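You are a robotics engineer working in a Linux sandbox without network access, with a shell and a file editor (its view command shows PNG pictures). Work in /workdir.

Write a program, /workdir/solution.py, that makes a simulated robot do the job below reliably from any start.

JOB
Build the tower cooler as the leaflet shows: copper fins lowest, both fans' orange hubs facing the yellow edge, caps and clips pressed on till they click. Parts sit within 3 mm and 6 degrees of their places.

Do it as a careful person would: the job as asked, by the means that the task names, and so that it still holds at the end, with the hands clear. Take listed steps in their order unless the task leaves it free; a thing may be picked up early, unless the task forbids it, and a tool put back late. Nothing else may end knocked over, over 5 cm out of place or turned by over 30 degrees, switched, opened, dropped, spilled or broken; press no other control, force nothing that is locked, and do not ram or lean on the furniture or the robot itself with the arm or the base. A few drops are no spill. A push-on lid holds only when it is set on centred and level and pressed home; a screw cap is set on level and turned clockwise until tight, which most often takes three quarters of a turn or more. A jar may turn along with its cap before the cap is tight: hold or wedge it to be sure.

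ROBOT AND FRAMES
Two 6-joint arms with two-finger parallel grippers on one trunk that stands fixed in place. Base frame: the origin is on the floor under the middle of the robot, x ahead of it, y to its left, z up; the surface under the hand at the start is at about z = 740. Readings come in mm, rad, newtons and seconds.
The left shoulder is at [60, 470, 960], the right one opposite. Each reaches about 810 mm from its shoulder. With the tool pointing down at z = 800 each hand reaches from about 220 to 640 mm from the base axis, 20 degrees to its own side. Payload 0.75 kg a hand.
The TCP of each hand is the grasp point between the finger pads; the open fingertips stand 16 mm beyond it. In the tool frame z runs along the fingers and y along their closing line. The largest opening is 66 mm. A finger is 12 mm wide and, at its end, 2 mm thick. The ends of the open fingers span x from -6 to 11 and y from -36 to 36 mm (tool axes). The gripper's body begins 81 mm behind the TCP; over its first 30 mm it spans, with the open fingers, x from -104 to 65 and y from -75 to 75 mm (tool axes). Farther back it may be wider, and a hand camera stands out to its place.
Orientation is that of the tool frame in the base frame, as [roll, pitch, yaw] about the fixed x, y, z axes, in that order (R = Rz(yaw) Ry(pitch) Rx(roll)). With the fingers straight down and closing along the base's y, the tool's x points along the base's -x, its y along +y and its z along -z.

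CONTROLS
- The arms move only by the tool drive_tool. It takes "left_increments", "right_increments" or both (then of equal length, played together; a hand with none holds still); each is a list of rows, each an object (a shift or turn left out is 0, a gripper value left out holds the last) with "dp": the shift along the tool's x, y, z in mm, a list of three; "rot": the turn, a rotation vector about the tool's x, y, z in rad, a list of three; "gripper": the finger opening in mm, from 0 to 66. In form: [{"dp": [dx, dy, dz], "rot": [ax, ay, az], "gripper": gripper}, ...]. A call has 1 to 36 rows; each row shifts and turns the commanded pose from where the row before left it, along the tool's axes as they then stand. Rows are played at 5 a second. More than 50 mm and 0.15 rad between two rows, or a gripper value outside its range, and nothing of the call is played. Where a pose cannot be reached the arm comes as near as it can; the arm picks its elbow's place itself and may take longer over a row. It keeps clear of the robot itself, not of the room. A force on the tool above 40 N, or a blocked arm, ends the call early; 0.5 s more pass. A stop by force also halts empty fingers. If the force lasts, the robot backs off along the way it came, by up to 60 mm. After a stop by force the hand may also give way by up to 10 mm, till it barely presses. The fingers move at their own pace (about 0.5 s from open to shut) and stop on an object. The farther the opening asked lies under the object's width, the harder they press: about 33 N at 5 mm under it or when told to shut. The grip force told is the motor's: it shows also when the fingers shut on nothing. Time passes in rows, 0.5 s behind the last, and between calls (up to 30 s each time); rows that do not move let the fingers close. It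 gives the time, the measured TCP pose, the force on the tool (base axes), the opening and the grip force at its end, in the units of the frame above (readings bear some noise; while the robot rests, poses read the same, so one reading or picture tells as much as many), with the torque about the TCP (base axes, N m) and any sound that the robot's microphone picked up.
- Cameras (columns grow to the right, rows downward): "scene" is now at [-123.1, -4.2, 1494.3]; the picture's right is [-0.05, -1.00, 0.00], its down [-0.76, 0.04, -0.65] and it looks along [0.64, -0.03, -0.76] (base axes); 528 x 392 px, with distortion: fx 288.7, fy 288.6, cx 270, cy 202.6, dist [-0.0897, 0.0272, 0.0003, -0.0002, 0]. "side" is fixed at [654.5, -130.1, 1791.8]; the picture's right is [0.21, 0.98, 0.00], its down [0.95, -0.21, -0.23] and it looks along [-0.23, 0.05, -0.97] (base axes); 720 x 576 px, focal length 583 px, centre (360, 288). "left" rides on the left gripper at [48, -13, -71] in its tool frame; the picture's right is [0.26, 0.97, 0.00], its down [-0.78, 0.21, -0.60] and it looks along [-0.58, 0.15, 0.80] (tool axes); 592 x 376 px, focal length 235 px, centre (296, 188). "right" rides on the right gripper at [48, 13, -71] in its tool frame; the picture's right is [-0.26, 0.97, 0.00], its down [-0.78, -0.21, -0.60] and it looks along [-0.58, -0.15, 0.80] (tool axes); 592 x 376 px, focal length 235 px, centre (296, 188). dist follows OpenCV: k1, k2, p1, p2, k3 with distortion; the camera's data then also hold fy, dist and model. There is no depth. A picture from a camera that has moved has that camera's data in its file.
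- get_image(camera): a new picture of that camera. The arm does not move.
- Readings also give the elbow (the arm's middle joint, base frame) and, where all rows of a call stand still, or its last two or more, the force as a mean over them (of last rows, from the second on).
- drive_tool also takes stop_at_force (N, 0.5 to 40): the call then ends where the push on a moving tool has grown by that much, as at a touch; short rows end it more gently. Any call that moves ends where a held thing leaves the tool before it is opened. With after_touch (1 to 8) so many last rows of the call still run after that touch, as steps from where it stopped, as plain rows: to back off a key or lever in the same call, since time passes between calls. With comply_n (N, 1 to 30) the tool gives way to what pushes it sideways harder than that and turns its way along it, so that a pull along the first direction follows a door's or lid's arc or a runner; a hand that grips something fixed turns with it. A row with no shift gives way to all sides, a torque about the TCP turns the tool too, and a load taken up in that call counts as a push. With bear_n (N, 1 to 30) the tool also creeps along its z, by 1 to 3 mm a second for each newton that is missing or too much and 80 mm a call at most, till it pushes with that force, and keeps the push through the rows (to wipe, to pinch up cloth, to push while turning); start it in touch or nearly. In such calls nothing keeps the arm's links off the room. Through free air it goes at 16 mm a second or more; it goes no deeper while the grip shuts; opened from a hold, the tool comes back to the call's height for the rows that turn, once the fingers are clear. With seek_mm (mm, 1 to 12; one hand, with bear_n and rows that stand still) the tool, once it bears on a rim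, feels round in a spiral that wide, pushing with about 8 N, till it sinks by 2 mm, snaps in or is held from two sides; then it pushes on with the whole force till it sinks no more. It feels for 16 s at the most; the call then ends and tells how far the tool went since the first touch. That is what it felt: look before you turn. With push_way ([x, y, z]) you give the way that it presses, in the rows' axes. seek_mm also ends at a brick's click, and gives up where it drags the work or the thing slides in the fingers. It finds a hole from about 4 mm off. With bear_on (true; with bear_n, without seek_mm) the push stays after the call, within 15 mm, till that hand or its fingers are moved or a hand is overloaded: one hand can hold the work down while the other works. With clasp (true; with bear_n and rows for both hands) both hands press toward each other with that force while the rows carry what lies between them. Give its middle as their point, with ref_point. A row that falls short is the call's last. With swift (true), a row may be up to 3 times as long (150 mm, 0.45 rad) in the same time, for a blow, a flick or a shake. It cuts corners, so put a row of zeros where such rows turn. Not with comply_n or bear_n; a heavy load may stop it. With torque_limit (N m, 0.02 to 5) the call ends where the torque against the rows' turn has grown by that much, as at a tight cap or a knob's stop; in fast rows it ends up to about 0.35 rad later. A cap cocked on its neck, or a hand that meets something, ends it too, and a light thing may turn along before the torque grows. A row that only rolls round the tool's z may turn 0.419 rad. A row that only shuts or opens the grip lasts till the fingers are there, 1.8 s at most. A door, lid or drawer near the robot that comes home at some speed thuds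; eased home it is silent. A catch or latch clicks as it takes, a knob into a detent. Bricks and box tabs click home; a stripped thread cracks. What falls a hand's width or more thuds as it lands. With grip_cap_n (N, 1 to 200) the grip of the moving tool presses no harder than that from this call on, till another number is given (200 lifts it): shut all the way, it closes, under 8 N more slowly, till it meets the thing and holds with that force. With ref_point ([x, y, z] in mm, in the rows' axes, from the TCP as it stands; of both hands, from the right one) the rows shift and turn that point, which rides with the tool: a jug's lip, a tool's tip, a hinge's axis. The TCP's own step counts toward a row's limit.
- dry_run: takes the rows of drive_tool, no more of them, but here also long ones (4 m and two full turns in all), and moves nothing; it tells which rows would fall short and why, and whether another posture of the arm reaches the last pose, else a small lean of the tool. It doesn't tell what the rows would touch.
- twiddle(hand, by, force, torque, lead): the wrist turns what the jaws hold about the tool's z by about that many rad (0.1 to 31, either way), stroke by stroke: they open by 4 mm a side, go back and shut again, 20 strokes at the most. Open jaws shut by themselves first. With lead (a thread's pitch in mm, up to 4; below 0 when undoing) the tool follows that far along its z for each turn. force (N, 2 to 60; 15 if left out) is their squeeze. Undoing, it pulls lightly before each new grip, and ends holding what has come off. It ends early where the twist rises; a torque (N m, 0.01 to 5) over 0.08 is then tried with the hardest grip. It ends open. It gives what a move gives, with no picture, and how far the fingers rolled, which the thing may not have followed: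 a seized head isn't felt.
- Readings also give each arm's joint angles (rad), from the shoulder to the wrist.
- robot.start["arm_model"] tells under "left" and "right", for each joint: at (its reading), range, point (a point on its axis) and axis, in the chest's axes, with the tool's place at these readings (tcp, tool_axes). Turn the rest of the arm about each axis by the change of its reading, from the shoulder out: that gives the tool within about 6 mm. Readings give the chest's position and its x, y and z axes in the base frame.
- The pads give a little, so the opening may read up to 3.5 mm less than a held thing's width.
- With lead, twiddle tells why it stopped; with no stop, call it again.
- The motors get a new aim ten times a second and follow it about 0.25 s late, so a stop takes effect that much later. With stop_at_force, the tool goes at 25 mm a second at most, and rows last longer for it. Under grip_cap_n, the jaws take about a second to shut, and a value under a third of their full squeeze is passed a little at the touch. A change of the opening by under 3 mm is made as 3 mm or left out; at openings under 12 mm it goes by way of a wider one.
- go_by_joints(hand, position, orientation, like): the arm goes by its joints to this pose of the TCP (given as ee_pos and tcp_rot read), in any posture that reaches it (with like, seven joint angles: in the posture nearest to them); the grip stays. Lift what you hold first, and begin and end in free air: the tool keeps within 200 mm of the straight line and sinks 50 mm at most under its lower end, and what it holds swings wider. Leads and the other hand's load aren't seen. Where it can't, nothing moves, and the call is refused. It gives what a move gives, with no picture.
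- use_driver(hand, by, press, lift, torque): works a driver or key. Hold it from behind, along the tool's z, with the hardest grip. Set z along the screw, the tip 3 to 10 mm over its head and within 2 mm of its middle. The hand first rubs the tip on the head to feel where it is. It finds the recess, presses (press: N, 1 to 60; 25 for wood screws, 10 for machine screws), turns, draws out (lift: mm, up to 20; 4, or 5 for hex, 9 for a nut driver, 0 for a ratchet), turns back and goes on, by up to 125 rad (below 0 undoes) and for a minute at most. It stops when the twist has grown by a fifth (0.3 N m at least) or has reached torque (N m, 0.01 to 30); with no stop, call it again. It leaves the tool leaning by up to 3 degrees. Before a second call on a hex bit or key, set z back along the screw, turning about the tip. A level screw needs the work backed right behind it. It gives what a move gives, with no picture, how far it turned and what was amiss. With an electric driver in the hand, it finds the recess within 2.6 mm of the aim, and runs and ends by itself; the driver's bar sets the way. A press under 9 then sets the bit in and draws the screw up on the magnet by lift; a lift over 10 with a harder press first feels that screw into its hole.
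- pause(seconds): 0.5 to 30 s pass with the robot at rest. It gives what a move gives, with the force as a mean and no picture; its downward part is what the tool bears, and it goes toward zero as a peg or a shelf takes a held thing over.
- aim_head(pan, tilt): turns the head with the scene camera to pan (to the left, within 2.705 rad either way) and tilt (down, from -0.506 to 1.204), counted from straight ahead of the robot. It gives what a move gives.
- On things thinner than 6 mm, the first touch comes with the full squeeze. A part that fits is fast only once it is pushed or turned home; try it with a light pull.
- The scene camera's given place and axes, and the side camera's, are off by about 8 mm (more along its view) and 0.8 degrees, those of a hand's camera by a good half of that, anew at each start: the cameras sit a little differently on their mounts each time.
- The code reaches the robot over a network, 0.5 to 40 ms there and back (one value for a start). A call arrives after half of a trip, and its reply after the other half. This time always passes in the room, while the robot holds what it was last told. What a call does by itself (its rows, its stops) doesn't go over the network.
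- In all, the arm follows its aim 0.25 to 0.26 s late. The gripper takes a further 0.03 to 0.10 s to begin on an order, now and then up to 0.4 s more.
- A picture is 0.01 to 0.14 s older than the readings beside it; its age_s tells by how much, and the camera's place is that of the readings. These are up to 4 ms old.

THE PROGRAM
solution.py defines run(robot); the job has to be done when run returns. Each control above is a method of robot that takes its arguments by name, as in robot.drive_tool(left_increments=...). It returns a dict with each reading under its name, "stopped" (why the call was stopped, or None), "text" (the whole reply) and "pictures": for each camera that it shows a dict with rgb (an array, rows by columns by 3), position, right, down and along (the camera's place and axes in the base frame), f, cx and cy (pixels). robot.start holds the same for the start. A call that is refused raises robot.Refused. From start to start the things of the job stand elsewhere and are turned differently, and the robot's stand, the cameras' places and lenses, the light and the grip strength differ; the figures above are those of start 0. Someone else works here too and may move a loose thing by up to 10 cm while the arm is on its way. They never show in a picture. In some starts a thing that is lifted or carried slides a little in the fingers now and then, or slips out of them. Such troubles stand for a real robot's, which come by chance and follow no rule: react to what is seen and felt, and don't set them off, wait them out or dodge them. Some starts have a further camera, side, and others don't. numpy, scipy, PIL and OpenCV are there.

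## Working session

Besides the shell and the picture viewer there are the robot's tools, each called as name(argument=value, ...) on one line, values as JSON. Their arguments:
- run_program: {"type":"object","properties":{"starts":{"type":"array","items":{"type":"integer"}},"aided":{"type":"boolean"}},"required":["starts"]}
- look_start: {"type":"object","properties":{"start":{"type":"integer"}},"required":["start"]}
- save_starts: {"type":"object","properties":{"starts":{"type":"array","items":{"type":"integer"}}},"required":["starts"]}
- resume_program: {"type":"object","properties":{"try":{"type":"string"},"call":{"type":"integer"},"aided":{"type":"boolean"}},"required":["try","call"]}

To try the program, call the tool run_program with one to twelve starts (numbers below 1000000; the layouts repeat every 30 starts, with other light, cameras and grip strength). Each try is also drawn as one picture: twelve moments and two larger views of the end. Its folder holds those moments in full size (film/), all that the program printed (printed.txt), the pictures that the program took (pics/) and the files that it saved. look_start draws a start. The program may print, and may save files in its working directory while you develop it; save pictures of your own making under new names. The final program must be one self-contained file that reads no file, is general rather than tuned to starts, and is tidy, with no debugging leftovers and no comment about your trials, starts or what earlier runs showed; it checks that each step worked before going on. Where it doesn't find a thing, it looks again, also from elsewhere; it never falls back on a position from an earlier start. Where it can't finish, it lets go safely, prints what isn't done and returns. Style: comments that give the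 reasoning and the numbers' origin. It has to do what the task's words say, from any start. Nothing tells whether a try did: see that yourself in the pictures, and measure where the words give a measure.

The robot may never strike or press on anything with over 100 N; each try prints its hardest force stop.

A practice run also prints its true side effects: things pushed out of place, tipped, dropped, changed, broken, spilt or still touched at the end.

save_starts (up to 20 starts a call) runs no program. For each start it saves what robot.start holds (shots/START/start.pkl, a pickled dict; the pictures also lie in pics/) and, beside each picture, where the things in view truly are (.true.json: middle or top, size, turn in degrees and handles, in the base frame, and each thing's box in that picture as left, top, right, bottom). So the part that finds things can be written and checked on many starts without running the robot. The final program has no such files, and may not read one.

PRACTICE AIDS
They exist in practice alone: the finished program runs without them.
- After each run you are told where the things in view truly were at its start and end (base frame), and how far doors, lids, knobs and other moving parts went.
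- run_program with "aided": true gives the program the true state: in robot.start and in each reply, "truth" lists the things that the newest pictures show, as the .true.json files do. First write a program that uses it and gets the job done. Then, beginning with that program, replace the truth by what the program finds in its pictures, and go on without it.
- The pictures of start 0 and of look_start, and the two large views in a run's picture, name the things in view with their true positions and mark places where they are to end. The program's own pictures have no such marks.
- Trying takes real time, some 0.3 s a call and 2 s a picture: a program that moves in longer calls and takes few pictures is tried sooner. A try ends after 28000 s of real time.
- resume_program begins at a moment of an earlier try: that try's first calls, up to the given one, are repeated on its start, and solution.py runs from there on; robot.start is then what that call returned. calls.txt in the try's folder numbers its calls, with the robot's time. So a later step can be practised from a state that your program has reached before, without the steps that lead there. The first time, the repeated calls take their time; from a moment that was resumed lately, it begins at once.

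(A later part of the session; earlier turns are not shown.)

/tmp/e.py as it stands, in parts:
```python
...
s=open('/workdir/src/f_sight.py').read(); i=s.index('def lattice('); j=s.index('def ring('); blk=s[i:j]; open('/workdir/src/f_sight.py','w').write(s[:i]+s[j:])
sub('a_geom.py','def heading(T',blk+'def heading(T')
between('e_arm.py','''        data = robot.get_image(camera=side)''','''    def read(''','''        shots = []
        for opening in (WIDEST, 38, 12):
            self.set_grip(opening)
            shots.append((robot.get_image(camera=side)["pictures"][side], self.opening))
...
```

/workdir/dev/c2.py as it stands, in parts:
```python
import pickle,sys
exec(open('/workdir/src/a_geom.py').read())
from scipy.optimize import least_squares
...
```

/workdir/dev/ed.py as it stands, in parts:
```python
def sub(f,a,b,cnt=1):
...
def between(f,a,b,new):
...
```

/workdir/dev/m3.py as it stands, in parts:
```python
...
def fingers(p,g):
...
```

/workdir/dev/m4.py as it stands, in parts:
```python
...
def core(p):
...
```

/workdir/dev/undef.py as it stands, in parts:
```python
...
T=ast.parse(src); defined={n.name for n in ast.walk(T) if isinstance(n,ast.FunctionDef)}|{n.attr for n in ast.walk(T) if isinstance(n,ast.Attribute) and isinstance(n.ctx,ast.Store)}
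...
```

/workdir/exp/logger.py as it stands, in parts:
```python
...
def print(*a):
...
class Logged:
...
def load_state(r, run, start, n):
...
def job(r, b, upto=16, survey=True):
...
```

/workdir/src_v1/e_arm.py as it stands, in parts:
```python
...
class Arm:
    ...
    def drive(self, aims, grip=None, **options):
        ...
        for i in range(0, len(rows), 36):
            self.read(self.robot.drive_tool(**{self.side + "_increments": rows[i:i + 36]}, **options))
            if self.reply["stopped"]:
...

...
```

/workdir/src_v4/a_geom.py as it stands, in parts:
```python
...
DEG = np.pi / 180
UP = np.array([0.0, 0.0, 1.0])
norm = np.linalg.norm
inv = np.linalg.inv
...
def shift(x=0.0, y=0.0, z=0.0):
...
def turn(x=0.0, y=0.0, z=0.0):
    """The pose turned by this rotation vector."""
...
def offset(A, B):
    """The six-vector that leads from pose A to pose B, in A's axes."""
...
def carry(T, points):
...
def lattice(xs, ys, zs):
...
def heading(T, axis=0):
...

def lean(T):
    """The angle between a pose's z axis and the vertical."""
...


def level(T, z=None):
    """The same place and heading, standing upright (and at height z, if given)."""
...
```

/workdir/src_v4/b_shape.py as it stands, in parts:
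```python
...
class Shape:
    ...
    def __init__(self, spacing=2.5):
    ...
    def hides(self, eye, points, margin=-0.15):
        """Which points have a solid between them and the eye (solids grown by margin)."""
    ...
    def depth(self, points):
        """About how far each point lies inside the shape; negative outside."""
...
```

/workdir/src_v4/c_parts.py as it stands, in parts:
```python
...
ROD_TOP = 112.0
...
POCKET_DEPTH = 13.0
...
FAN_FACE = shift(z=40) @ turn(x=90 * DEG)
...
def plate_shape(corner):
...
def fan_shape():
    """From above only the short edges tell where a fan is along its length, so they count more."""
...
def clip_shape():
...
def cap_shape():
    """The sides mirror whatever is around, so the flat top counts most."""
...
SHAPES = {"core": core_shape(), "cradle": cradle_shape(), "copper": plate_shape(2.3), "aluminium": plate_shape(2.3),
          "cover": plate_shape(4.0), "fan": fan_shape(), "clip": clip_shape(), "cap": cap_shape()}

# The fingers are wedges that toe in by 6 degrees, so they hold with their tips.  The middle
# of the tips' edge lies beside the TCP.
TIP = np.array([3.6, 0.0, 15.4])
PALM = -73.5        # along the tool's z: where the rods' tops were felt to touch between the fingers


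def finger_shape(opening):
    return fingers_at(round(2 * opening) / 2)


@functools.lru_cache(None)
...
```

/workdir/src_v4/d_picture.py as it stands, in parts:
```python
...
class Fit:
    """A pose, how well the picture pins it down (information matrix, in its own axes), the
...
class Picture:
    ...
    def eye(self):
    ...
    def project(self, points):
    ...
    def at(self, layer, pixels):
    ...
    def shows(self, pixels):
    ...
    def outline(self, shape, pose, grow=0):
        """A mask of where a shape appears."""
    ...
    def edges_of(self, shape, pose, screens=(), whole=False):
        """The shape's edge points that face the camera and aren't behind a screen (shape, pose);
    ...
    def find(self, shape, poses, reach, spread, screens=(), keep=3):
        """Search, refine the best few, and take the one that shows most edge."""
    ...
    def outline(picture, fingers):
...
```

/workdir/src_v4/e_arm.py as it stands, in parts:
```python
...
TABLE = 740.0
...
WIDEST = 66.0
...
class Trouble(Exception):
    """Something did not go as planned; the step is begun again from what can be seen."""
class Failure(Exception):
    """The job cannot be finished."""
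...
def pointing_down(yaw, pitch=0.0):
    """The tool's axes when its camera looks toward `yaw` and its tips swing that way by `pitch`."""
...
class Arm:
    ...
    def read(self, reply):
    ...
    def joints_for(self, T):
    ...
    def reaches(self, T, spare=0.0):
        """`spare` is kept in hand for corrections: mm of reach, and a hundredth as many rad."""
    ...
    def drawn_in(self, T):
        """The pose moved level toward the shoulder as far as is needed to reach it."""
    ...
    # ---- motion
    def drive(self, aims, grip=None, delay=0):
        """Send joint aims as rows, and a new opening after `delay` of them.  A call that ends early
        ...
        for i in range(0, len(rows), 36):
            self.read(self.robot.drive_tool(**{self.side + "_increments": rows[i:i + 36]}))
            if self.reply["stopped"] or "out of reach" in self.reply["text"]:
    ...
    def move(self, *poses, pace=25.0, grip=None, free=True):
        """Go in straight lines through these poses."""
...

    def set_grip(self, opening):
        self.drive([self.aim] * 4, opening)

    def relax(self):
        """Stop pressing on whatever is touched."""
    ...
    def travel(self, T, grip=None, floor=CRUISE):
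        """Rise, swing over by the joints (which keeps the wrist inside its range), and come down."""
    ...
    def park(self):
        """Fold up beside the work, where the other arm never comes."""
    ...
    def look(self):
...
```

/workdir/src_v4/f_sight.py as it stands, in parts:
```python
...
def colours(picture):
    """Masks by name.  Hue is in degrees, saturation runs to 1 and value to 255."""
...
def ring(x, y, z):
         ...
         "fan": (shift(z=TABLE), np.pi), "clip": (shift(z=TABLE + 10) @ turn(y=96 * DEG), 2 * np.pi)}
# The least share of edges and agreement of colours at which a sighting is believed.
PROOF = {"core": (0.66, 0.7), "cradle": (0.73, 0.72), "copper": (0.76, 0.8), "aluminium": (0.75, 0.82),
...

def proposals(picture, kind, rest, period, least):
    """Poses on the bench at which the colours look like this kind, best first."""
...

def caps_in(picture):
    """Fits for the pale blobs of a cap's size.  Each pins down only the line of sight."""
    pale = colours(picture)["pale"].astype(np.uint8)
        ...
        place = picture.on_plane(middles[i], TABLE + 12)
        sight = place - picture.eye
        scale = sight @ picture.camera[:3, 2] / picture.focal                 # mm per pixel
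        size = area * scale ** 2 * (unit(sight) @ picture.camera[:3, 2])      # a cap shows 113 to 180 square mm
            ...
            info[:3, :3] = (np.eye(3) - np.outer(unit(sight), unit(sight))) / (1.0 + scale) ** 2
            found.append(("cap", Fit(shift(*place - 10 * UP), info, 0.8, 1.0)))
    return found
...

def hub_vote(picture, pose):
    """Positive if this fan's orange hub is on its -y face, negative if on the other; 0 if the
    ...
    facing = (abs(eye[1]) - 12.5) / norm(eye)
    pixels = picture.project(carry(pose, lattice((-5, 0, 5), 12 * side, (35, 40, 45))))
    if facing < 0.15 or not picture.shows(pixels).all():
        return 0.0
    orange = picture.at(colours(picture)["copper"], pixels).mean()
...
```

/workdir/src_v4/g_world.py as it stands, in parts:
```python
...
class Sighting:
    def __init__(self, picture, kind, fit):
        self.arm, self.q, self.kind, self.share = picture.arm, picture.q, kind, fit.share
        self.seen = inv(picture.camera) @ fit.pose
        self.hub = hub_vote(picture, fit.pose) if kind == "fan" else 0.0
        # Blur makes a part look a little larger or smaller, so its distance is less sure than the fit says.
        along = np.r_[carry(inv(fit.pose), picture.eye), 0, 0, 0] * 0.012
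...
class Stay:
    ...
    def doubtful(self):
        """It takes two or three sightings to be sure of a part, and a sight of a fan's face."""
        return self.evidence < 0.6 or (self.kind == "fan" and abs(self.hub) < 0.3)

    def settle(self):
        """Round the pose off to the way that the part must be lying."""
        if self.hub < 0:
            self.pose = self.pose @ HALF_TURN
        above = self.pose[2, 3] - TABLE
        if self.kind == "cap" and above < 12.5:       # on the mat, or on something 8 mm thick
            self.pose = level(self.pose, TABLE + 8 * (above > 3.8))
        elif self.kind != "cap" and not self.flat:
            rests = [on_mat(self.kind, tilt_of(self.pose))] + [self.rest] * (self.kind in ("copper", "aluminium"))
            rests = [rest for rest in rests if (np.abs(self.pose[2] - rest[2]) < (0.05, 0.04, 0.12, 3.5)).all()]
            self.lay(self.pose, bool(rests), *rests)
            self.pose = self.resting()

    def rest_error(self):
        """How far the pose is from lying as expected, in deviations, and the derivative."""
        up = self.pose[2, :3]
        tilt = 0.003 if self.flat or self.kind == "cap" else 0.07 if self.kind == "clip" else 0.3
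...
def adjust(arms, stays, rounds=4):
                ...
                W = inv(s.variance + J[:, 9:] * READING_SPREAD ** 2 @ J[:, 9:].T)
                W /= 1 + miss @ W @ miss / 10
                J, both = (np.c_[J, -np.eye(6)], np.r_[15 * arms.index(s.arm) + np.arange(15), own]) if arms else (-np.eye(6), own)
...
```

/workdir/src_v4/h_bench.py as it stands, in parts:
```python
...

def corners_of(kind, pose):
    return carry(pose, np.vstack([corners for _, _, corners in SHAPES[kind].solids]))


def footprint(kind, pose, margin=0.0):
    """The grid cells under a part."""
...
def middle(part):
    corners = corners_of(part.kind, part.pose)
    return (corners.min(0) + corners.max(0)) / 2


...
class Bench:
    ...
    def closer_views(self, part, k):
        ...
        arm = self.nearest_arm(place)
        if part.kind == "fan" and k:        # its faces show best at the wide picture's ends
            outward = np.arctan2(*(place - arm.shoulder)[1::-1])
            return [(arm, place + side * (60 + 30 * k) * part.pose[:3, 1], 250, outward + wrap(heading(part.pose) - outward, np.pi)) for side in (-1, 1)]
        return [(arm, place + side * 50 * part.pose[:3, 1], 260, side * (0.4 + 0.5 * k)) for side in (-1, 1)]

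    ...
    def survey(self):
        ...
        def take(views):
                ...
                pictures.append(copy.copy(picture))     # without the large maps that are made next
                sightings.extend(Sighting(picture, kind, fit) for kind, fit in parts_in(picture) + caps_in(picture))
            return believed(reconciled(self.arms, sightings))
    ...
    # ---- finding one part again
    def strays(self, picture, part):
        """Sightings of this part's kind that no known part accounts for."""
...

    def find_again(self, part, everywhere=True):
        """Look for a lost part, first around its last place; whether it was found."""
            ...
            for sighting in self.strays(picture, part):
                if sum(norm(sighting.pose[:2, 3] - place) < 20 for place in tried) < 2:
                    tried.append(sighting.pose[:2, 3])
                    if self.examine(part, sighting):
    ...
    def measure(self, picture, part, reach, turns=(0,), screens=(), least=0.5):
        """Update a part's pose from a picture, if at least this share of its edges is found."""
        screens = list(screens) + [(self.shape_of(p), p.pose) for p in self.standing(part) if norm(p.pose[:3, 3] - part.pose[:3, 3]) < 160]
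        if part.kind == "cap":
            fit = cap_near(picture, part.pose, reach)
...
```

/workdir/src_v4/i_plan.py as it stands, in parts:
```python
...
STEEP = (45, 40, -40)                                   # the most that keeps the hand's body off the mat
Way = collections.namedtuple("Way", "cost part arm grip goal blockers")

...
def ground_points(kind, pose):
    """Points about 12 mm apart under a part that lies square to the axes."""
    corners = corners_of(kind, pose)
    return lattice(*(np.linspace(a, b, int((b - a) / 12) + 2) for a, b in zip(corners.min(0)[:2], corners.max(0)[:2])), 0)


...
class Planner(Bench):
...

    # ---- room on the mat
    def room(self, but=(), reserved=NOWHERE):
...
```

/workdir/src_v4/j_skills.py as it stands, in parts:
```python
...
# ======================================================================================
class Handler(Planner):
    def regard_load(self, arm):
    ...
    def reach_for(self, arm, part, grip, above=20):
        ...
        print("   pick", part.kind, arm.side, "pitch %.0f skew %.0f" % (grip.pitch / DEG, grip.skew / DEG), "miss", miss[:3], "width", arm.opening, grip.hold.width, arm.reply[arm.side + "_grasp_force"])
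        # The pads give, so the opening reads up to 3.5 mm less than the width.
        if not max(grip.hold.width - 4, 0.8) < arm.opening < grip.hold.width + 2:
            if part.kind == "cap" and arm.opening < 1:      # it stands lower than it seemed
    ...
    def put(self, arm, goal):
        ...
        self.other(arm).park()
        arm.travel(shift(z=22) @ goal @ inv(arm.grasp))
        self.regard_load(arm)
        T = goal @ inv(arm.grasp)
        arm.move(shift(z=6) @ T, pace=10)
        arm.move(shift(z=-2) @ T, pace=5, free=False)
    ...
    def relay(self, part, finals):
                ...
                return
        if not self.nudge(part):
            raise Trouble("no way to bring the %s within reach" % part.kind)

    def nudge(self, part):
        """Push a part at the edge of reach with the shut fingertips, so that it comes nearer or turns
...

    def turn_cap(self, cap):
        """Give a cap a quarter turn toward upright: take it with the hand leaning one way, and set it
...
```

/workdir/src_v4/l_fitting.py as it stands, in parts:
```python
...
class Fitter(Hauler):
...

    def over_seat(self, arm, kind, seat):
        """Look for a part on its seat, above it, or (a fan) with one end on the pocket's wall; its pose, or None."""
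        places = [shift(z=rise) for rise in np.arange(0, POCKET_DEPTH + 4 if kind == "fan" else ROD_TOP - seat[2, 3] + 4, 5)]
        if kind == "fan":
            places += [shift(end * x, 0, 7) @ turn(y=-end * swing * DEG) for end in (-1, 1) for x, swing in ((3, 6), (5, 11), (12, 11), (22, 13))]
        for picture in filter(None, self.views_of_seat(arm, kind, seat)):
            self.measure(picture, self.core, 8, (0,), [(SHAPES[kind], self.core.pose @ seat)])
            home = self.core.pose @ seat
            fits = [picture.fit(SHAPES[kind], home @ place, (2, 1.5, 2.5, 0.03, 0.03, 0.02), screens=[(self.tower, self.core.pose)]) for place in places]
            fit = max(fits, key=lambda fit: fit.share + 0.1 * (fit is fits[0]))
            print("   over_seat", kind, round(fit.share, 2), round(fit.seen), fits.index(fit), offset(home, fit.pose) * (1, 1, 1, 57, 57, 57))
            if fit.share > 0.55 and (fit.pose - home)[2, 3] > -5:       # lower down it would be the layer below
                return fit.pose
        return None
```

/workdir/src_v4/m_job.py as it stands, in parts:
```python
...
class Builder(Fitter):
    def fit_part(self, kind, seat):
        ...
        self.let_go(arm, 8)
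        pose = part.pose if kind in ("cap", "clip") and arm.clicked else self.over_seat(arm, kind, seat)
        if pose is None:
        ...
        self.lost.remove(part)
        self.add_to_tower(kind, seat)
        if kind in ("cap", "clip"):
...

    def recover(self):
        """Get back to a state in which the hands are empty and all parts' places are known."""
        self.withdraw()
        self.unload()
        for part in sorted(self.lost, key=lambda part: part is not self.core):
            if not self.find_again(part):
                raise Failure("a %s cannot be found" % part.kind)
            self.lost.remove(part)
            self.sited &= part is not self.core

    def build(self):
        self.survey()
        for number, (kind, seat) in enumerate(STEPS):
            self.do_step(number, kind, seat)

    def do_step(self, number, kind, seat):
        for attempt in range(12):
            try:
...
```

```bash
cd /workdir && cat > /tmp/edit1.py <<'E'
exec(open('/workdir/dev/ed.py').read())
# ---- parts
sub('c_parts.py','''          "cover": plate_shape(4.0), "fan": fan_shape(), "clip": clip_shape(), "cap": cap_shape()}
''','''          "cover": plate_shape(4.0), "fan": fan_shape(), "clip": clip_shape(), "cap": cap_shape()}


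def corners_of(kind, pose):
    return carry(pose, np.vstack([corners for _, _, corners in SHAPES[kind].solids]))


def centre_of(kind, pose):
    corners = corners_of(kind, pose)
    return (corners.min(0) + corners.max(0)) / 2

''')
sub('h_bench.py','''def corners_of(kind, pose):
    return carry(pose, np.vstack([corners for _, _, corners in SHAPES[kind].solids]))


''','')
sub('h_bench.py','''    corners = corners_of(part.kind, part.pose)
    return (corners.min(0) + corners.max(0)) / 2
''','''    return centre_of(part.kind, part.pose)
''')
# ---- sight
sub('f_sight.py','''# The least share of edges''','''# And how else it may lie after a fall.
TUMBLES = {"fan": [(turn(x=90 * DEG), np.pi / 2)], "clip": [(np.eye(4), np.pi), (turn(y=np.pi), np.pi)],
           "cradle": [(turn(x=np.pi), np.pi), (turn(x=90 * DEG), 2 * np.pi), (turn(y=90 * DEG), 2 * np.pi)],
           **dict.fromkeys(("copper", "aluminium", "cover"), [(turn(x=90 * DEG), np.pi)])}
Lie = collections.namedtuple("Lie", "rest period paint")
# The least share of edges''')
between('f_sight.py','def proposals(','def caps_in(','''def lies_of(kind):
    """The ways in which a part can lie, the usual one first."""
    lies, inside = [Lie(*RESTS[kind], PAINT[kind])], PAINT[kind][0]
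    for axes, period in TUMBLES.get(kind, ()):
        x, y, z = np.ptp(corners_of(kind, axes), axis=0) / 2
        rest = shift(*(TABLE + z) * UP - centre_of(kind, axes)) @ axes
        around = np.vstack([ring(x + 6, y + 6, height) for height in (TABLE, TABLE + 2 * z)])
        lies.append(Lie(rest, period, [inside, (inside[0], False, carry(inv(rest), around))]))
    return lies


def proposals(picture, lie, least, places):
    """Poses at these places at which the colours look like a part that lies this way, best first."""
    (colour, _, points), found = lie.paint[0], []
    pixels = picture.project(places + (0, 0, carry(lie.rest, points)[:, 2].max()))
    seeds = places[picture.shows(pixels) & picture.at(cv2.dilate(colours(picture)[colour].astype(np.uint8), np.ones((3, 3))) > 0, pixels)]
    for yaw in np.arange(0, lie.period - 0.01, 10 * DEG):
        pose = turn(z=yaw) @ lie.rest
        middle = shift(*-carry(pose, points).mean(0)[:2]) @ pose
        slides = seeds[painted(picture, [(colour, True, points[::3])], middle, seeds)[0] > 0.65]
        scores = painted(picture, lie.paint, middle, slides)
        good = (scores[0] > 0.7) & (scores.min(0) > 0.45) & (scores.mean(0) > least)
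        found += [(score, slide, middle) for score, slide in zip(scores.mean(0)[good], slides[good])]
    found.sort(key=lambda item: -item[0])
    kept = []
    for score, slide, middle in found:
        if len(kept) < 7 and all(norm(slide - other) > 24 for other, _ in kept):
            kept.append((slide, shift(*slide) @ middle))
    return [pose for _, pose in kept]


def turned(pose, angle, about=(0, 0, 0)):
    """The pose turned about the vertical through one of its points."""
    pivot = carry(pose, about)
    return shift(*pivot) @ turn(z=angle) @ shift(*-pivot) @ pose


def sighted(picture, kind, lie, tumbled=False, places=BENCH):
    """Fits for the parts of a kind that the picture shows well.  What has tumbled may lie higher
    or lower than it should, or lean on something."""
    shape, (least_share, least_paint), found = SHAPES[kind], PROOF[kind], []
    spread, tilts = (8, 15, 8, 0.15, 0.15, 0.15) if kind == "clip" else (15, 15, 8, 0.03, 0.03, 0.15), [(0, 0)]
    if tumbled:
        spread, least_paint = (15, 15, 15, 0.25, 0.25, 0.25), least_paint - 0.08
        tilts += [(0.3, 0), (-0.3, 0), (0, 0.25), (0, -0.25)]
    for pose in proposals(picture, lie, least_paint - 0.04, places):
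        pivot = pose @ inv(lie.rest) @ shift(*centre_of(kind, lie.rest))
        starts = [pivot @ turn(*tilt, a * DEG) @ inv(pivot) @ pose for a in (-8, 0, 8) for tilt in tilts]
        fit = picture.find(shape, starts, 7, spread, keep=1 + len(tilts))
        if tumbled:
            fit = picture.fit(shape, fit.pose, spread)
        in_view = fit.seen / picture.edges_of(shape, fit.pose, whole=True)[:, 13].sum()
        if fit.share > least_share and in_view > 0.55 and painted(picture, lie.paint, fit.pose).mean() > least_paint:
            found.append(fit)
    return found


def distinct(fits, place):
    """The fits, best first, less those whose place(pose) is that of a better one."""
    fits = sorted(fits, key=lambda fit: -fit.share)
    return [fit for k, fit in enumerate(fits) if all(norm(place(fit.pose) - place(better.pose)) > 22 for better in fits[:k])]


def parts_in(picture):
    """(kind, fit) for all that lies as usual."""
    return ([(kind, fit) for kind in PROOF for fit in distinct(sighted(picture, kind, lies_of(kind)[0]), lambda pose: pose[:3, 3])]
            + [("cap", fit) for fit in caps_in(picture)])


''')
sub('f_sight.py','''def caps_in(picture):
    """Fits for the pale blobs of a cap's size.  Each pins down only the line of sight."""''','''def caps_in(picture, grounds=()):
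    """Fits for the pale blobs of a cap's size, on the bench or on one of the grounds (shape, pose).
    Each pins down only the line of sight."""''')
sub('f_sight.py','''        sight = place - picture.eye
        scale''','''        for shape, pose in grounds:
            ray = np.linspace(picture.eye, place, 200)
            hits = ray[shape.depth(carry(inv(pose), ray - 10 * UP)) > 0]
            place = hits[0] if len(hits) else place
        sight = place - picture.eye
        scale''')
sub('f_sight.py','''found.append(("cap", Fit(shift(*place - 10 * UP), info, 0.8, 1.0)))''','''found.append(Fit(shift(*place - 10 * UP), info, 0.8, 1.0))''')
sub('f_sight.py','''def hub_vote(picture, pose):''','''def hub_vote(picture, pose, screens):''')
sub('f_sight.py','''    pixels = picture.project(carry(pose, lattice((-5, 0, 5), 12 * side, (35, 40, 45))))
    if facing < 0.15 or not picture.shows(pixels).all():
        return 0.0''','''    points = carry(pose, lattice((-5, 0, 5), 12 * side, (35, 40, 45)))
    pixels = picture.project(points)
    hidden = any(shape.hides(carry(inv(T), picture.eye), carry(inv(T), points)).any() for shape, T in screens)
    if facing < 0.15 or hidden or not picture.shows(pixels).all():
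        return 0.0''')
# ---- world
sub('g_world.py','''    def __init__(self, picture, kind, fit):
        self.arm''','''    def __init__(self, picture, kind, fit, screens=()):
        self.arm''')
sub('g_world.py','''        self.hub = hub_vote(picture, fit.pose) if kind == "fan" else 0.0
''','''        self.hub = hub_vote(picture, fit.pose, screens) if kind == "fan" else 0.0
        self.misfit = 0.0       # against the other sightings of the part: the sum of six squared deviations
''')
sub('g_world.py','''                W /= 1 + miss @ W @ miss / 10''','''                s.misfit = miss @ W @ miss
                W /= 1 + s.misfit / 10''')
sub('g_world.py','''(self.kind == "fan" and abs(self.hub) < 0.3)
''','''(self.kind == "fan" and abs(self.hub) < 0.3 and not self.awkward)

    @property
    def awkward(self):
        """Whether it lies so that no grip suits it."""
        return self.kind != "cap" and (lean(self.pose) > 120 * DEG if self.kind == "clip" else lean(self.pose) > 40 * DEG)
''')
between('g_world.py','''        if self.hub < 0:''','''    def rest_error''','''        if self.hub < 0:
            self.pose = self.pose @ HALF_TURN
        above = self.pose[2, 3] - TABLE
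        if self.kind == "cap" and above < 12.5:       # on the mat, or on something 8 mm thick
            self.pose = level(self.pose, TABLE + 8 * (above > 3.8))
        elif self.kind != "cap" and not self.flat:
            if self.kind == "fan":      # it is the same on each of its edges
                self.pose = max((self.pose @ FAN_FACE @ turn(z=k * np.pi / 2) @ inv(FAN_FACE) for k in range(4)), key=lambda pose: pose[2, 2])
            rests = [on_mat(self.kind, tilt_of(self.pose))] + [lie.rest for lie in lies_of(self.kind) if self.kind != "clip"]
            rests = [rest for rest in rests if (np.abs(self.pose[2] - rest[2]) < (0.05, 0.04, 0.12, 3.5)).all()]
            self.lay(self.pose, bool(rests), *rests[:1])
            self.pose = self.resting()

''')
# ---- bench
sub('h_bench.py','for kind, fit in parts_in(picture) + caps_in(picture))','for kind, fit in parts_in(picture))')
between('h_bench.py','''    def strays(''','''    def find_again(''','''    def screens_for(self, part):
        """(shape, pose) of what may hide some of a part."""
        return [(self.shape_of(p), p.pose) for p in self.standing(part) if norm(p.pose[:3, 3] - part.pose[:3, 3]) < 160]

    def strays(self, picture, part):
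        """Sightings of this part's kind, however it lies, that no known part accounts for."""
        kind, others = part.kind, self.standing(part)
        tower = [(self.tower, self.core.pose)] * (part is not self.core)

        def unknown(fit):
            place = centre_of(kind, fit.pose)
            return corners_of(kind, fit.pose)[:, 2].min() > TABLE - 20 and not any(
                norm(middle(p) - place) < 14 if p.kind == kind else self.shape_of(p).depth(carry(inv(p.pose), place[None]))[0] > 0 for p in others)

        if kind == "cap":       # a sighting does not tell its height, so the known caps are blanked out
            for pose in [p.pose for p in others if p.kind == kind] + [self.core.pose @ seat for k, seat in self.built if k == kind]:
                picture.blind |= picture.outline(SHAPES[kind], pose, 2)
            return [Sighting(picture, kind, fit) for fit in caps_in(picture, tower)]
        fits = list(filter(unknown, sighted(picture, kind, lies_of(kind)[0])))
        if not any(fit.share > 0.85 for fit in fits):
            on_tower = BENCH[norm((BENCH - self.core.pose[:3, 3])[:, :2], axis=1) < 75]
            for lie, (rise, places) in itertools.product(lies_of(kind), ((0, BENCH), (40, on_tower), (100, on_tower))):
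                fits += filter(unknown, sighted(picture, kind, lie._replace(rest=shift(z=rise) @ lie.rest), True, places))
        return [Sighting(picture, kind, fit, tower) for fit in distinct(fits, lambda pose: centre_of(kind, pose))]

    def sight_again(self, picture, part, stay):
        """The sighting, if any, of a lost part near where it was last seen."""
        if part.kind == "cap":
            misses = [(norm(picture.project(s.pose[:3, 3]) - picture.project(stay.pose[:3, 3])), s) for s in self.strays(picture, part)]
            return [s for miss, s in sorted(misses, key=lambda item: item[0])[:1] if miss < 25]
        screens = self.screens_for(stay) if part is not self.core else ()
        starts = [turned(stay.pose, a * DEG, centre_of(part.kind, np.eye(4))) for a in (-6, 0, 6)]
        fit = picture.find(SHAPES[part.kind], starts, 20, (15, 15, 15, 0.15, 0.15, 0.15), screens, 5)
        fit = picture.fit(SHAPES[part.kind], fit.pose, (15, 15, 15, 0.15, 0.15, 0.15), screens=screens)
        return [Sighting(picture, part.kind, fit, screens)] * (fit.share > PROOF[part.kind][0] and fit.seen > 50)

    def examine(self, part, sighting):
        """Whether further views bear out this sighting of a lost part; if so it gets its new pose."""
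        stay = Stay(part.kind, sighting.pose, [sighting])
        stay.lay(sighting.pose, False)
        for k in range(3):
            for picture in filter(None, (self.view(*view) for view in self.closer_views(stay, k))):
                stay.sightings += self.sight_again(picture, part, stay)
                adjust([], [stay])
            print("   examine", part.kind, middle(stay), round(lean(stay.pose) / DEG), [(round(s.share, 2), round(s.misfit)) for s in stay.sightings], round(stay.hub, 2))
            stay.sightings = [s for s in stay.sightings if s.misfit < 50]
            if len(stay.sightings) <= k + 1 and stay.evidence < 0.6:
                return False
            if not stay.doubtful:
                break
        if corners_of(part.kind, stay.pose)[:, 2].min() < TABLE - 7:
            return False
        stay.settle()
        part.pose, part.flat, part.rest = stay.pose, stay.flat, stay.rest
        return True

''')
sub('h_bench.py','''        screens = list(screens) + [(self.shape_of(p), p.pose) for p in self.standing(part) if norm(p.pose[:3, 3] - part.pose[:3, 3]) < 160]
''','''        screens = list(screens) + self.screens_for(part)
''')
sub('h_bench.py','''        if part.kind == "fan" and k:        # its faces show best at the wide picture's ends''','''        if part.kind == "fan" and k and not part.awkward:       # its faces show best at the wide picture's ends''')
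sub('h_bench.py','''        return [(arm, place + side * 50 * part.pose[:3, 1], 260,''','''        return [(arm, place + side * 50 * part.pose[:3, level_axis(part.pose)], 260,''')
sub('h_bench.py','''                if sum(norm(sighting.pose[:2, 3] - place) < 20 for place in tried) < 2:
                    tried.append(sighting.pose[:2, 3])''','''                if sum(norm(centre_of(part.kind, sighting.pose) - place) < 25 for place in tried) < 2:
                    tried.append(centre_of(part.kind, sighting.pose))''')
sub('a_geom.py','''def lean(T):''','''def level_axis(T):
    """A pose's y axis, unless that is steep; else its x axis."""
    return int(abs(T[2, 1]) < 0.7)


def lean(T):''')
sub('i_plan.py','''    corners = corners_of(kind, pose)
    frame = shift(*(corners.min(0) + corners.max(0))[:2] / 2, TABLE + 2) @ turn(z=heading(pose, 1))
    return frame, np.abs(carry(inv(frame), corners)).max(0) * (1, 1, 0)''','''    frame = shift(*centre_of(kind, pose)[:2], TABLE + 2) @ turn(z=heading(pose, level_axis(pose)))
    return frame, np.abs(carry(inv(frame), corners_of(kind, pose))).max(0) * (1, 1, 0)''')
E
python /tmp/edit1.py && ./mk.sh exp/full.py; cat dev/ed.py; sed -n 68,93p src/b_shape.py
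```

```text
def sub(f,a,b,cnt=1):
    s=open('/workdir/src/'+f).read(); assert a in s,(f,a[:50]); open('/workdir/src/'+f,'w').write(s.replace(a,b,cnt))
def between(f,a,b,new):
    s=open('/workdir/src/'+f).read(); i=s.index(a); j=s.index(b,i) if b else len(s); open('/workdir/src/'+f,'w').write(s[:i]+new+s[j:])
        return self

    def hides(self, eye, points, margin=-0.15):
        """Which points have a solid between them and the eye (solids grown by margin)."""
        hidden = np.zeros(len(points), bool)
        rays = points - eye
        for normals, levels, _ in self.solids:
            rate = rays @ normals.T
            t = (levels + margin - normals @ eye) / np.where(np.abs(rate) < 1e-9, 1e-9, rate)
            enter = np.where(rate < 0, t, 0).max(1)
            leave = np.where(rate >= 0, t, 1).min(1)
            hidden |= enter < leave
        return hidden

    def depth(self, points):
        """About how far each point lies inside the shape; negative outside."""
        return np.max([(levels - points @ normals.T).min(1) for normals, levels, _ in self.solids], axis=0)

    def seen_from(self, eye):
        e = self.edges
        front1 = ((eye - e[:, :3]) * e[:, 6:9]).sum(1) > 0
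        front2 = ((eye - e[:, :3]) * e[:, 9:12]).sum(1) > 0
        e = e[(front1 != front2) | (front1 & (e[:, 12] > 0))]
        return e[~self.hides(eye, e[:, :3])]
```

```bash
cd /workdir && cat > /tmp/edit2.py <<'E'
exec(open('/workdir/dev/ed.py').read())
# ---- arm
sub('e_arm.py','''    def drive(self, aims, grip=None, delay=0):''','''    def drive(self, aims, grip=None, delay=0, **options):''')
sub('e_arm.py','''rows[i:i + 36]}))''','''rows[i:i + 36]}, **options))''')
sub('e_arm.py','''    def set_grip(self, opening):
        self.drive([self.aim] * 4, opening)''','''    def set_grip(self, opening, **options):
        self.drive([self.aim] * 4, opening, **options)''')
# ---- plan
sub('i_plan.py','''    # ---- room on the mat''','''    def best_roll(self, part):
        """The best way to roll a part that lies flat up onto an edge, or None.  In place of a grip,
        it has the frame of that edge and the hand's pose in it."""
        (frame, half), top = half_size(part.kind, part.pose), corners_of(part.kind, part.pose)[:, 2].max()
        thickness, room, ways = 25 if part.kind == "fan" else 22, self.room([part]), []
        for quarter, flip, pitch, arm in itertools.product(range(4), (0, np.pi), (0, 12, 24, 35, -15), self.arms):
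            width, length = np.roll(half[:2], quarter)
            edge = shift(z=top - thickness - frame[2, 3]) @ frame @ turn(z=quarter * np.pi / 2) @ shift(y=-length)
            # One fingertip goes 11 mm down the side, and the other as far across the top as it can.
            hand = (shift(0, 2 * length, thickness - 11) @ turn(x=-10 * DEG) @ shift(0, -31.5, TIP_HALF_WIDTH * abs(np.sin(pitch * DEG)))
                    @ pointing_down(flip, pitch * DEG) @ shift(*-TIP))
            poses = [edge @ turn(x=angle) @ hand for angle in ROLL]
            if (can_work(arm, poses[0], 35) and all(arm.reaches(T, 12) for T in poses)
                    and np.abs(np.diff([arm.joints_for(T) for T in poses], axis=0)).max() < 0.5):
                near = [self.in_the_way(T, WIDEST, part) for T in poses]
                landing = room[cells(carry(edge, lattice(np.linspace(-width, width, 5), (-10, -20, -32), 0)))].min()
                if None not in near and self.core not in sum(near, []):
                    near, failures = list(set(sum(near, []))), sum(norm(offset(T, poses[0])) < 15 for T in part.failed)
                    cost = abs(pitch) + length + max(posture_cost(arm, T) for T in poses) + 150 * (landing < 2) + 80 * len(near) + 25 * failures
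                    ways.append(Way(cost, part, arm, (edge, hand), None, near))
        return min(ways, key=lambda way: way.cost, default=None)

    def best_shove(self, part):
        """The best push that knocks a part over the right way or off what it leans on, or (if it lies flat)
        toward an open place within easy reach; or None.  Its grip is as with best_push."""
        points, room, ways = carry(part.pose, SHAPES[part.kind].edges[:, :3]), self.room([part]), []
        top = points[points[:, 2] > points[:, 2].max() - 6]
        face = part.pose[:3, {"fan": 1, "clip": 0}.get(part.kind, 2)]
        for angle in np.arange(0, 360, 30) * DEG:
            way = np.array([np.cos(angle), np.sin(angle), 0])
            point = top.mean(0) + ((top - top.mean(0)) @ way).min() * way
            point[2] = top[:, 2].max() - 6
            # A cradle has to fall onto its underside.
            falls = -face @ way if part.kind == "cradle" and face[2] > -0.5 else abs(face @ way)
            there = middle(part) + 60 * way
            cost = -200 * falls - 2 * min(room[cells(there)], 70) + min(norm((there - arm.shoulder)[:2]) for arm in self.arms) / 3
            for arm, pitch in itertools.product(self.arms, np.array((0, 20, 35, 45)) * DEG):
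                T = pointing_down(np.arctan2(*(point - arm.shoulder)[1::-1]), pitch) @ shift(*-TIP)
                start, end = shift(*point - 16 * way) @ T, shift(*point + 40 * way) @ T
                if can_work(arm, start, 25) and arm.reaches(end, 3):
                    near = self.in_the_way(start, 0), self.in_the_way(end, 0, part)
                    if None not in near and not {part, self.core} & {*near[0], *near[1]}:
                        failures = sum(norm(offset(T, start)) < 15 for T in part.failed)
                        ways.append(Way(cost + 30 * pitch + 80 * (len(near[0] + near[1]) + failures), part, arm, (start, end),
                                        shift(*40 * way) @ part.pose, near[0] + near[1]))
        return min(ways, key=lambda way: way.cost, default=None)

    # ---- room on the mat''')
sub('i_plan.py','''Way = collections''','''ROLL = np.arange(0, 85, 12) * DEG                       # a fan stands up by itself from 73 degrees on
Way = collections''')
# ---- skills
between('j_skills.py','''    def nudge(self, part):''','''    def turn_cap(''','''    def push_along(self, way):
        """Push a part with the shut fingertips."""
        arm, (start, end) = way.arm, way.grip
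        print("   push along", way.part.kind, offset(way.part.pose, way.goal) * (1, 1, 1, 57, 57, 57))
        self.other(arm).park()
        arm.travel(shift(z=25) @ start, grip=0)
        for height in (12, 5, 1):
            arm.move(shift(z=height) @ start, pace=10)
        arm.move(shift(z=1) @ end, pace=6, free=False)
        arm.move(arm.drawn_in(shift(z=25) @ end), pace=10)
        self.take_away(way.part)
        way.part.pose = way.goal
        self.loose.append(way.part)

    def nudge(self, part):
        """Push a part at the edge of reach so that it comes nearer or turns to where it can be gripped;
        whether there was a way."""
        way = self.best_push(self.nearest_arm(middle(part)), part)
        if way is not None and not self.clear(way):
            self.push_along(way)
            if not self.measure(self.view(way.arm, middle(part), 230) or self.look(way.arm), part, 25, range(-30, 31, 6)):
                raise self.lose(part)
        return way is not None

    def roll_up(self, way):
        """A fan that lies flat, or a cradle that lies upside down, is too wide for the fingers.  So one of
        them bears on its top, which lets the other press on its side, and they roll it over its far edge."""
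        arm, part, (edge, hand) = way.arm, way.part, way.grip
        print("   roll up", arm.side, edge[:3, 3], heading(edge) / DEG, hand[:3, 2], round(way.cost))
        edge = inv(part.pose) @ edge
        self.other(arm).park()
        arm.travel(arm.drawn_in(shift(z=50) @ part.pose @ edge @ hand), grip=WIDEST)
        self.measure(self.look(arm), part, 10, (-4, 0, 4))
        edge = part.pose @ edge
        part.failed.append(edge @ hand)
        for aside, height in ((3, 20), (3, 6), (-2, 2), (0, -ROLL_PRESS)):
            arm.move(edge @ shift(0, aside, height) @ hand, pace=10 if height > 5 else 4, free=height > 5)
        try:
            arm.set_grip(0, grip_cap_n=ROLL_CAP)      # any harder, and the upper finger slides
            for angles in (ROLL[1:2] - 4 * DEG, ROLL[2:3] - 4 * DEG, ROLL[2:]):
                arm.move(*(edge @ turn(x=angle) @ shift(z=-ROLL_PRESS) @ hand for angle in angles), free=False)
                print("   rolled", arm.opening, arm.reply[arm.side + "_force"])
        finally:
            self.lose(part)
            arm.relax()
            arm.set_grip(WIDEST, grip_cap_n=200)
        arm.move(arm.drawn_in(arm.pose @ shift(z=-60)), pace=10)

    def set_right(self, part):
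        """One step toward making a part that fell awkwardly lie so that it can be gripped."""
        flat = part.kind in ("fan", "cradle") and np.ptp(corners_of(part.kind, part.pose)[:, 2]) < 40 and middle(part)[2] < TABLE + 35
        roll = self.best_roll(part) if flat else None
        way = roll or self.best_shove(part)
        if way is None:
            raise Failure("the %s has fallen where it cannot be taken" % part.kind)
        if self.clear(way):
            return
        if roll:
            return self.roll_up(way)
        part.failed.append(way.grip[0])
        self.push_along(way)
        self.lose(part)

''')
sub('j_skills.py','class Handler(Planner):','''ROLL_PRESS, ROLL_CAP = 12, 14


class Handler(Planner):''')
sub('j_skills.py','''        arm.travel(shift(z=22) @ goal @ inv(arm.grasp))
        self.regard_load(arm)
''','''        arm.travel(shift(z=22) @ goal @ inv(arm.grasp))
        with contextlib.suppress(Trouble):      # however it sits, it has to be set down
            self.regard_load(arm)
''')
sub('j_skills.py','''        # The pads give, so the opening reads up to 3.5 mm less than the width.
        if not max(grip.hold.width - 4, 0.8) < arm.opening < grip.hold.width + 2:''','''        # The pads give, so the opening reads up to 3.5 mm less than the width; more, and a part has jammed askew.
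        if not max(grip.hold.width - 4, 0.8) < arm.opening < grip.hold.width + (0.6 if grip.skew else 2):''')
sub('j_skills.py','''        if not self.nudge(part):
            raise Trouble("no way to bring the %s within reach" % part.kind)''','''        if not self.nudge(part):
            self.set_right(part)''')
# ---- fitting
between('l_fitting.py','''    def over_seat(''',None,'''    def over_seat(self, arm, kind, seat):
        """Look for a part on its seat, above it, or (a fan) with one end on the pocket's wall; a sighting, or None."""
        places = [shift(z=rise) for rise in np.arange(0, POCKET_DEPTH + 4 if kind == "fan" else ROD_TOP - seat[2, 3] + 4, 5)]
        if kind == "fan":
            places += [shift(end * x, 0, 7) @ turn(y=-end * swing * DEG) for end in (-1, 1) for x, swing in ((3, 6), (5, 11), (12, 11), (22, 13))]
        for picture in filter(None, self.views_of_seat(arm, kind, seat)):
            self.measure(picture, self.core, 8, (0,), [(SHAPES[kind], self.core.pose @ seat)])
            home, screens = self.core.pose @ seat, [(self.tower, self.core.pose)]
            fits = [picture.fit(SHAPES[kind], home @ place, (2, 1.5, 2.5, 0.03, 0.03, 0.02), screens=screens) for place in places]
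            fit = max(fits, key=lambda fit: fit.share + 0.1 * (fit is fits[0]))
            print("   over_seat", kind, round(fit.share, 2), round(fit.seen), fits.index(fit), offset(home, fit.pose) * (1, 1, 1, 57, 57, 57))
            if fit.share > 0.55 and (fit.pose - home)[2, 3] > -5:       # lower down it would be the layer below
                return Sighting(picture, kind, fit, screens)
        return None

    def is_on(self, arm, part, seat, felt):
        """Whether a part that has left the hand is on its seat; if not, it is loose again.  What was
        felt to go on is doubted only if it is seen elsewhere."""
        def near():
            home = self.core.pose @ seat
            print("   near", offset(home, part.pose) * (1, 1, 1, 57, 57, 57))
            return (norm(middle(part) - centre_of(part.kind, home)) < (4.5 if part.kind == "fan" or not felt else 7)
                    and (part.kind != "fan" or norm(offset(home, part.pose)[3:]) < 5 * DEG))

        sighting = self.over_seat(arm, part.kind, seat)
        if sighting is None:
            if self.find_again(part, everywhere=not felt):
                return False
            if not felt:
                raise Failure("a %s has been dropped and cannot be found" % part.kind)
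            return True
        part.lay(sighting.pose, False)
        if near() and sighting.hub > -0.3:
            return True
        # One picture tells a distance poorly.
        if part.kind != "cap" and (near() if self.examine(part, sighting) else felt):
            return True
        self.loose.append(part)
        return False
''')
between('m_job.py','''        pose = part.pose if kind in''','''        self.add_to_tower''','''        on = (kind in ("cap", "clip") and arm.clicked) or self.is_on(arm, part, seat, felt)
        self.lost.remove(part)
        if not on:
            return
''')
between('m_job.py','''    def recover(self):''','''    def build(''','''    def recover(self):
        """Get back to a state in which the hands are empty, and all parts' places are known and fit for a grip."""
        self.withdraw()
        self.unload()
        for _ in range(15):
            for part in sorted(self.lost, key=lambda part: part is not self.core):
                if not self.find_again(part):
                    raise Failure("a %s cannot be found" % part.kind)
                self.lost.remove(part)
                self.sited &= part is not self.core
            awkward = [part for part in self.loose if part.awkward]
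            if not awkward:
                return
            self.set_right(awkward[0])
        raise Failure("a %s has fallen and cannot be set right" % awkward[0].kind)

''')
E
python /tmp/edit2.py && cat > exp/e65.py <<'E'
def run(robot):
    r = Logged(robot); b = load_state(r, 27, 21, 752); print([(p.kind, p.pose[:3,3]) for p in b.lost]); job(r, b, 14, survey=False)
E
./mk.sh exp/e65.py
```

```text
(no output)
```

resume_program(try="runs/027_start21", call=752, aided=true)

```text
start 21: the program ran to its end; ended at 1424 s after 198 calls; force stops 0; side effects: none; picture: runs/034_start21/film.png
truly, at the start (base frame, mm): cooler core middle [512.0, 26.0, 796.0], turned -74.0 degrees; fan cradle middle [462.0, -128.0, 751.0], turned 4.0 degrees; copper fin pack middle [508.0, 200.0, 759.0], turned -103.0 degrees; copper fin pack middle [605.0, 289.0, 759.0], turned -103.0 degrees; aluminium fin pack middle [459.0, 322.0, 759.0], turned -103.0 degrees; aluminium fin pack middle [581.0, 184.0, 759.0], turned -103.0 degrees; aluminium fin pack middle [435.0, 217.0, 759.0], turned -103.0 degrees; aluminium fin pack middle [532.0, 306.0, 759.0], turned -103.0 degrees; top cover middle [595.0, -173.0, 744.0], turned -8.0 degrees; cooler fan middle [603.0, -257.0, 780.0], turned 41.0 degrees; cooler fan middle [701.0, -300.0, 780.0], turned -156.0 degrees; pipe cap middle [409.0, -49.0, 746.0], turned -126.0 degrees; pipe cap middle [313.0, -107.0, 746.0], turned -12.0 degrees; pipe cap middle [631.0, -120.0, 746.0], turned 91.0 degrees; pipe cap middle [534.0, -276.0, 746.0], turned -143.0 degrees; fan clip middle [597.0, -387.0, 746.0], turned -165.0 degrees
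truly, at the end (base frame, mm): cooler core middle [339.0, -3.0, 796.0], turned -7.0 degrees; fan cradle middle [339.0, -3.0, 779.0], turned -7.0 degrees; copper fin pack middle [339.0, -3.0, 788.0], turned -7.0 degrees; copper fin pack middle [339.0, -3.0, 797.0], turned -7.0 degrees; aluminium fin pack middle [339.0, -3.0, 814.0], turned -8.0 degrees; aluminium fin pack middle [339.0, -3.0, 830.0], turned -7.0 degrees; aluminium fin pack middle [339.0, -3.0, 805.0], turned -7.0 degrees; aluminium fin pack middle [339.0, -3.0, 822.0], turned -7.0 degrees; top cover middle [338.0, -3.0, 839.0], turned -7.0 degrees; cooler fan middle [334.0, -39.0, 817.0], turned -7.0 degrees; cooler fan middle [596.0, -238.0, 752.0], turned -71.0 degrees; pipe cap middle [320.0, -13.0, 850.0], turned -167.0 degrees; pipe cap middle [323.0, 11.0, 850.0], turned 12.0 degrees; pipe cap middle [357.0, 7.0, 850.0], turned 119.0 degrees; pipe cap middle [354.0, -17.0, 850.0], turned -103.0 degrees; fan clip middle [597.0, -387.0, 746.0], turned -165.0 degrees
752 [('fan', array([ 619.73, -298.47,  887.77]))]
943 FAIL a fan has fallen and cannot be set right
950 built 13 cpu 17
```

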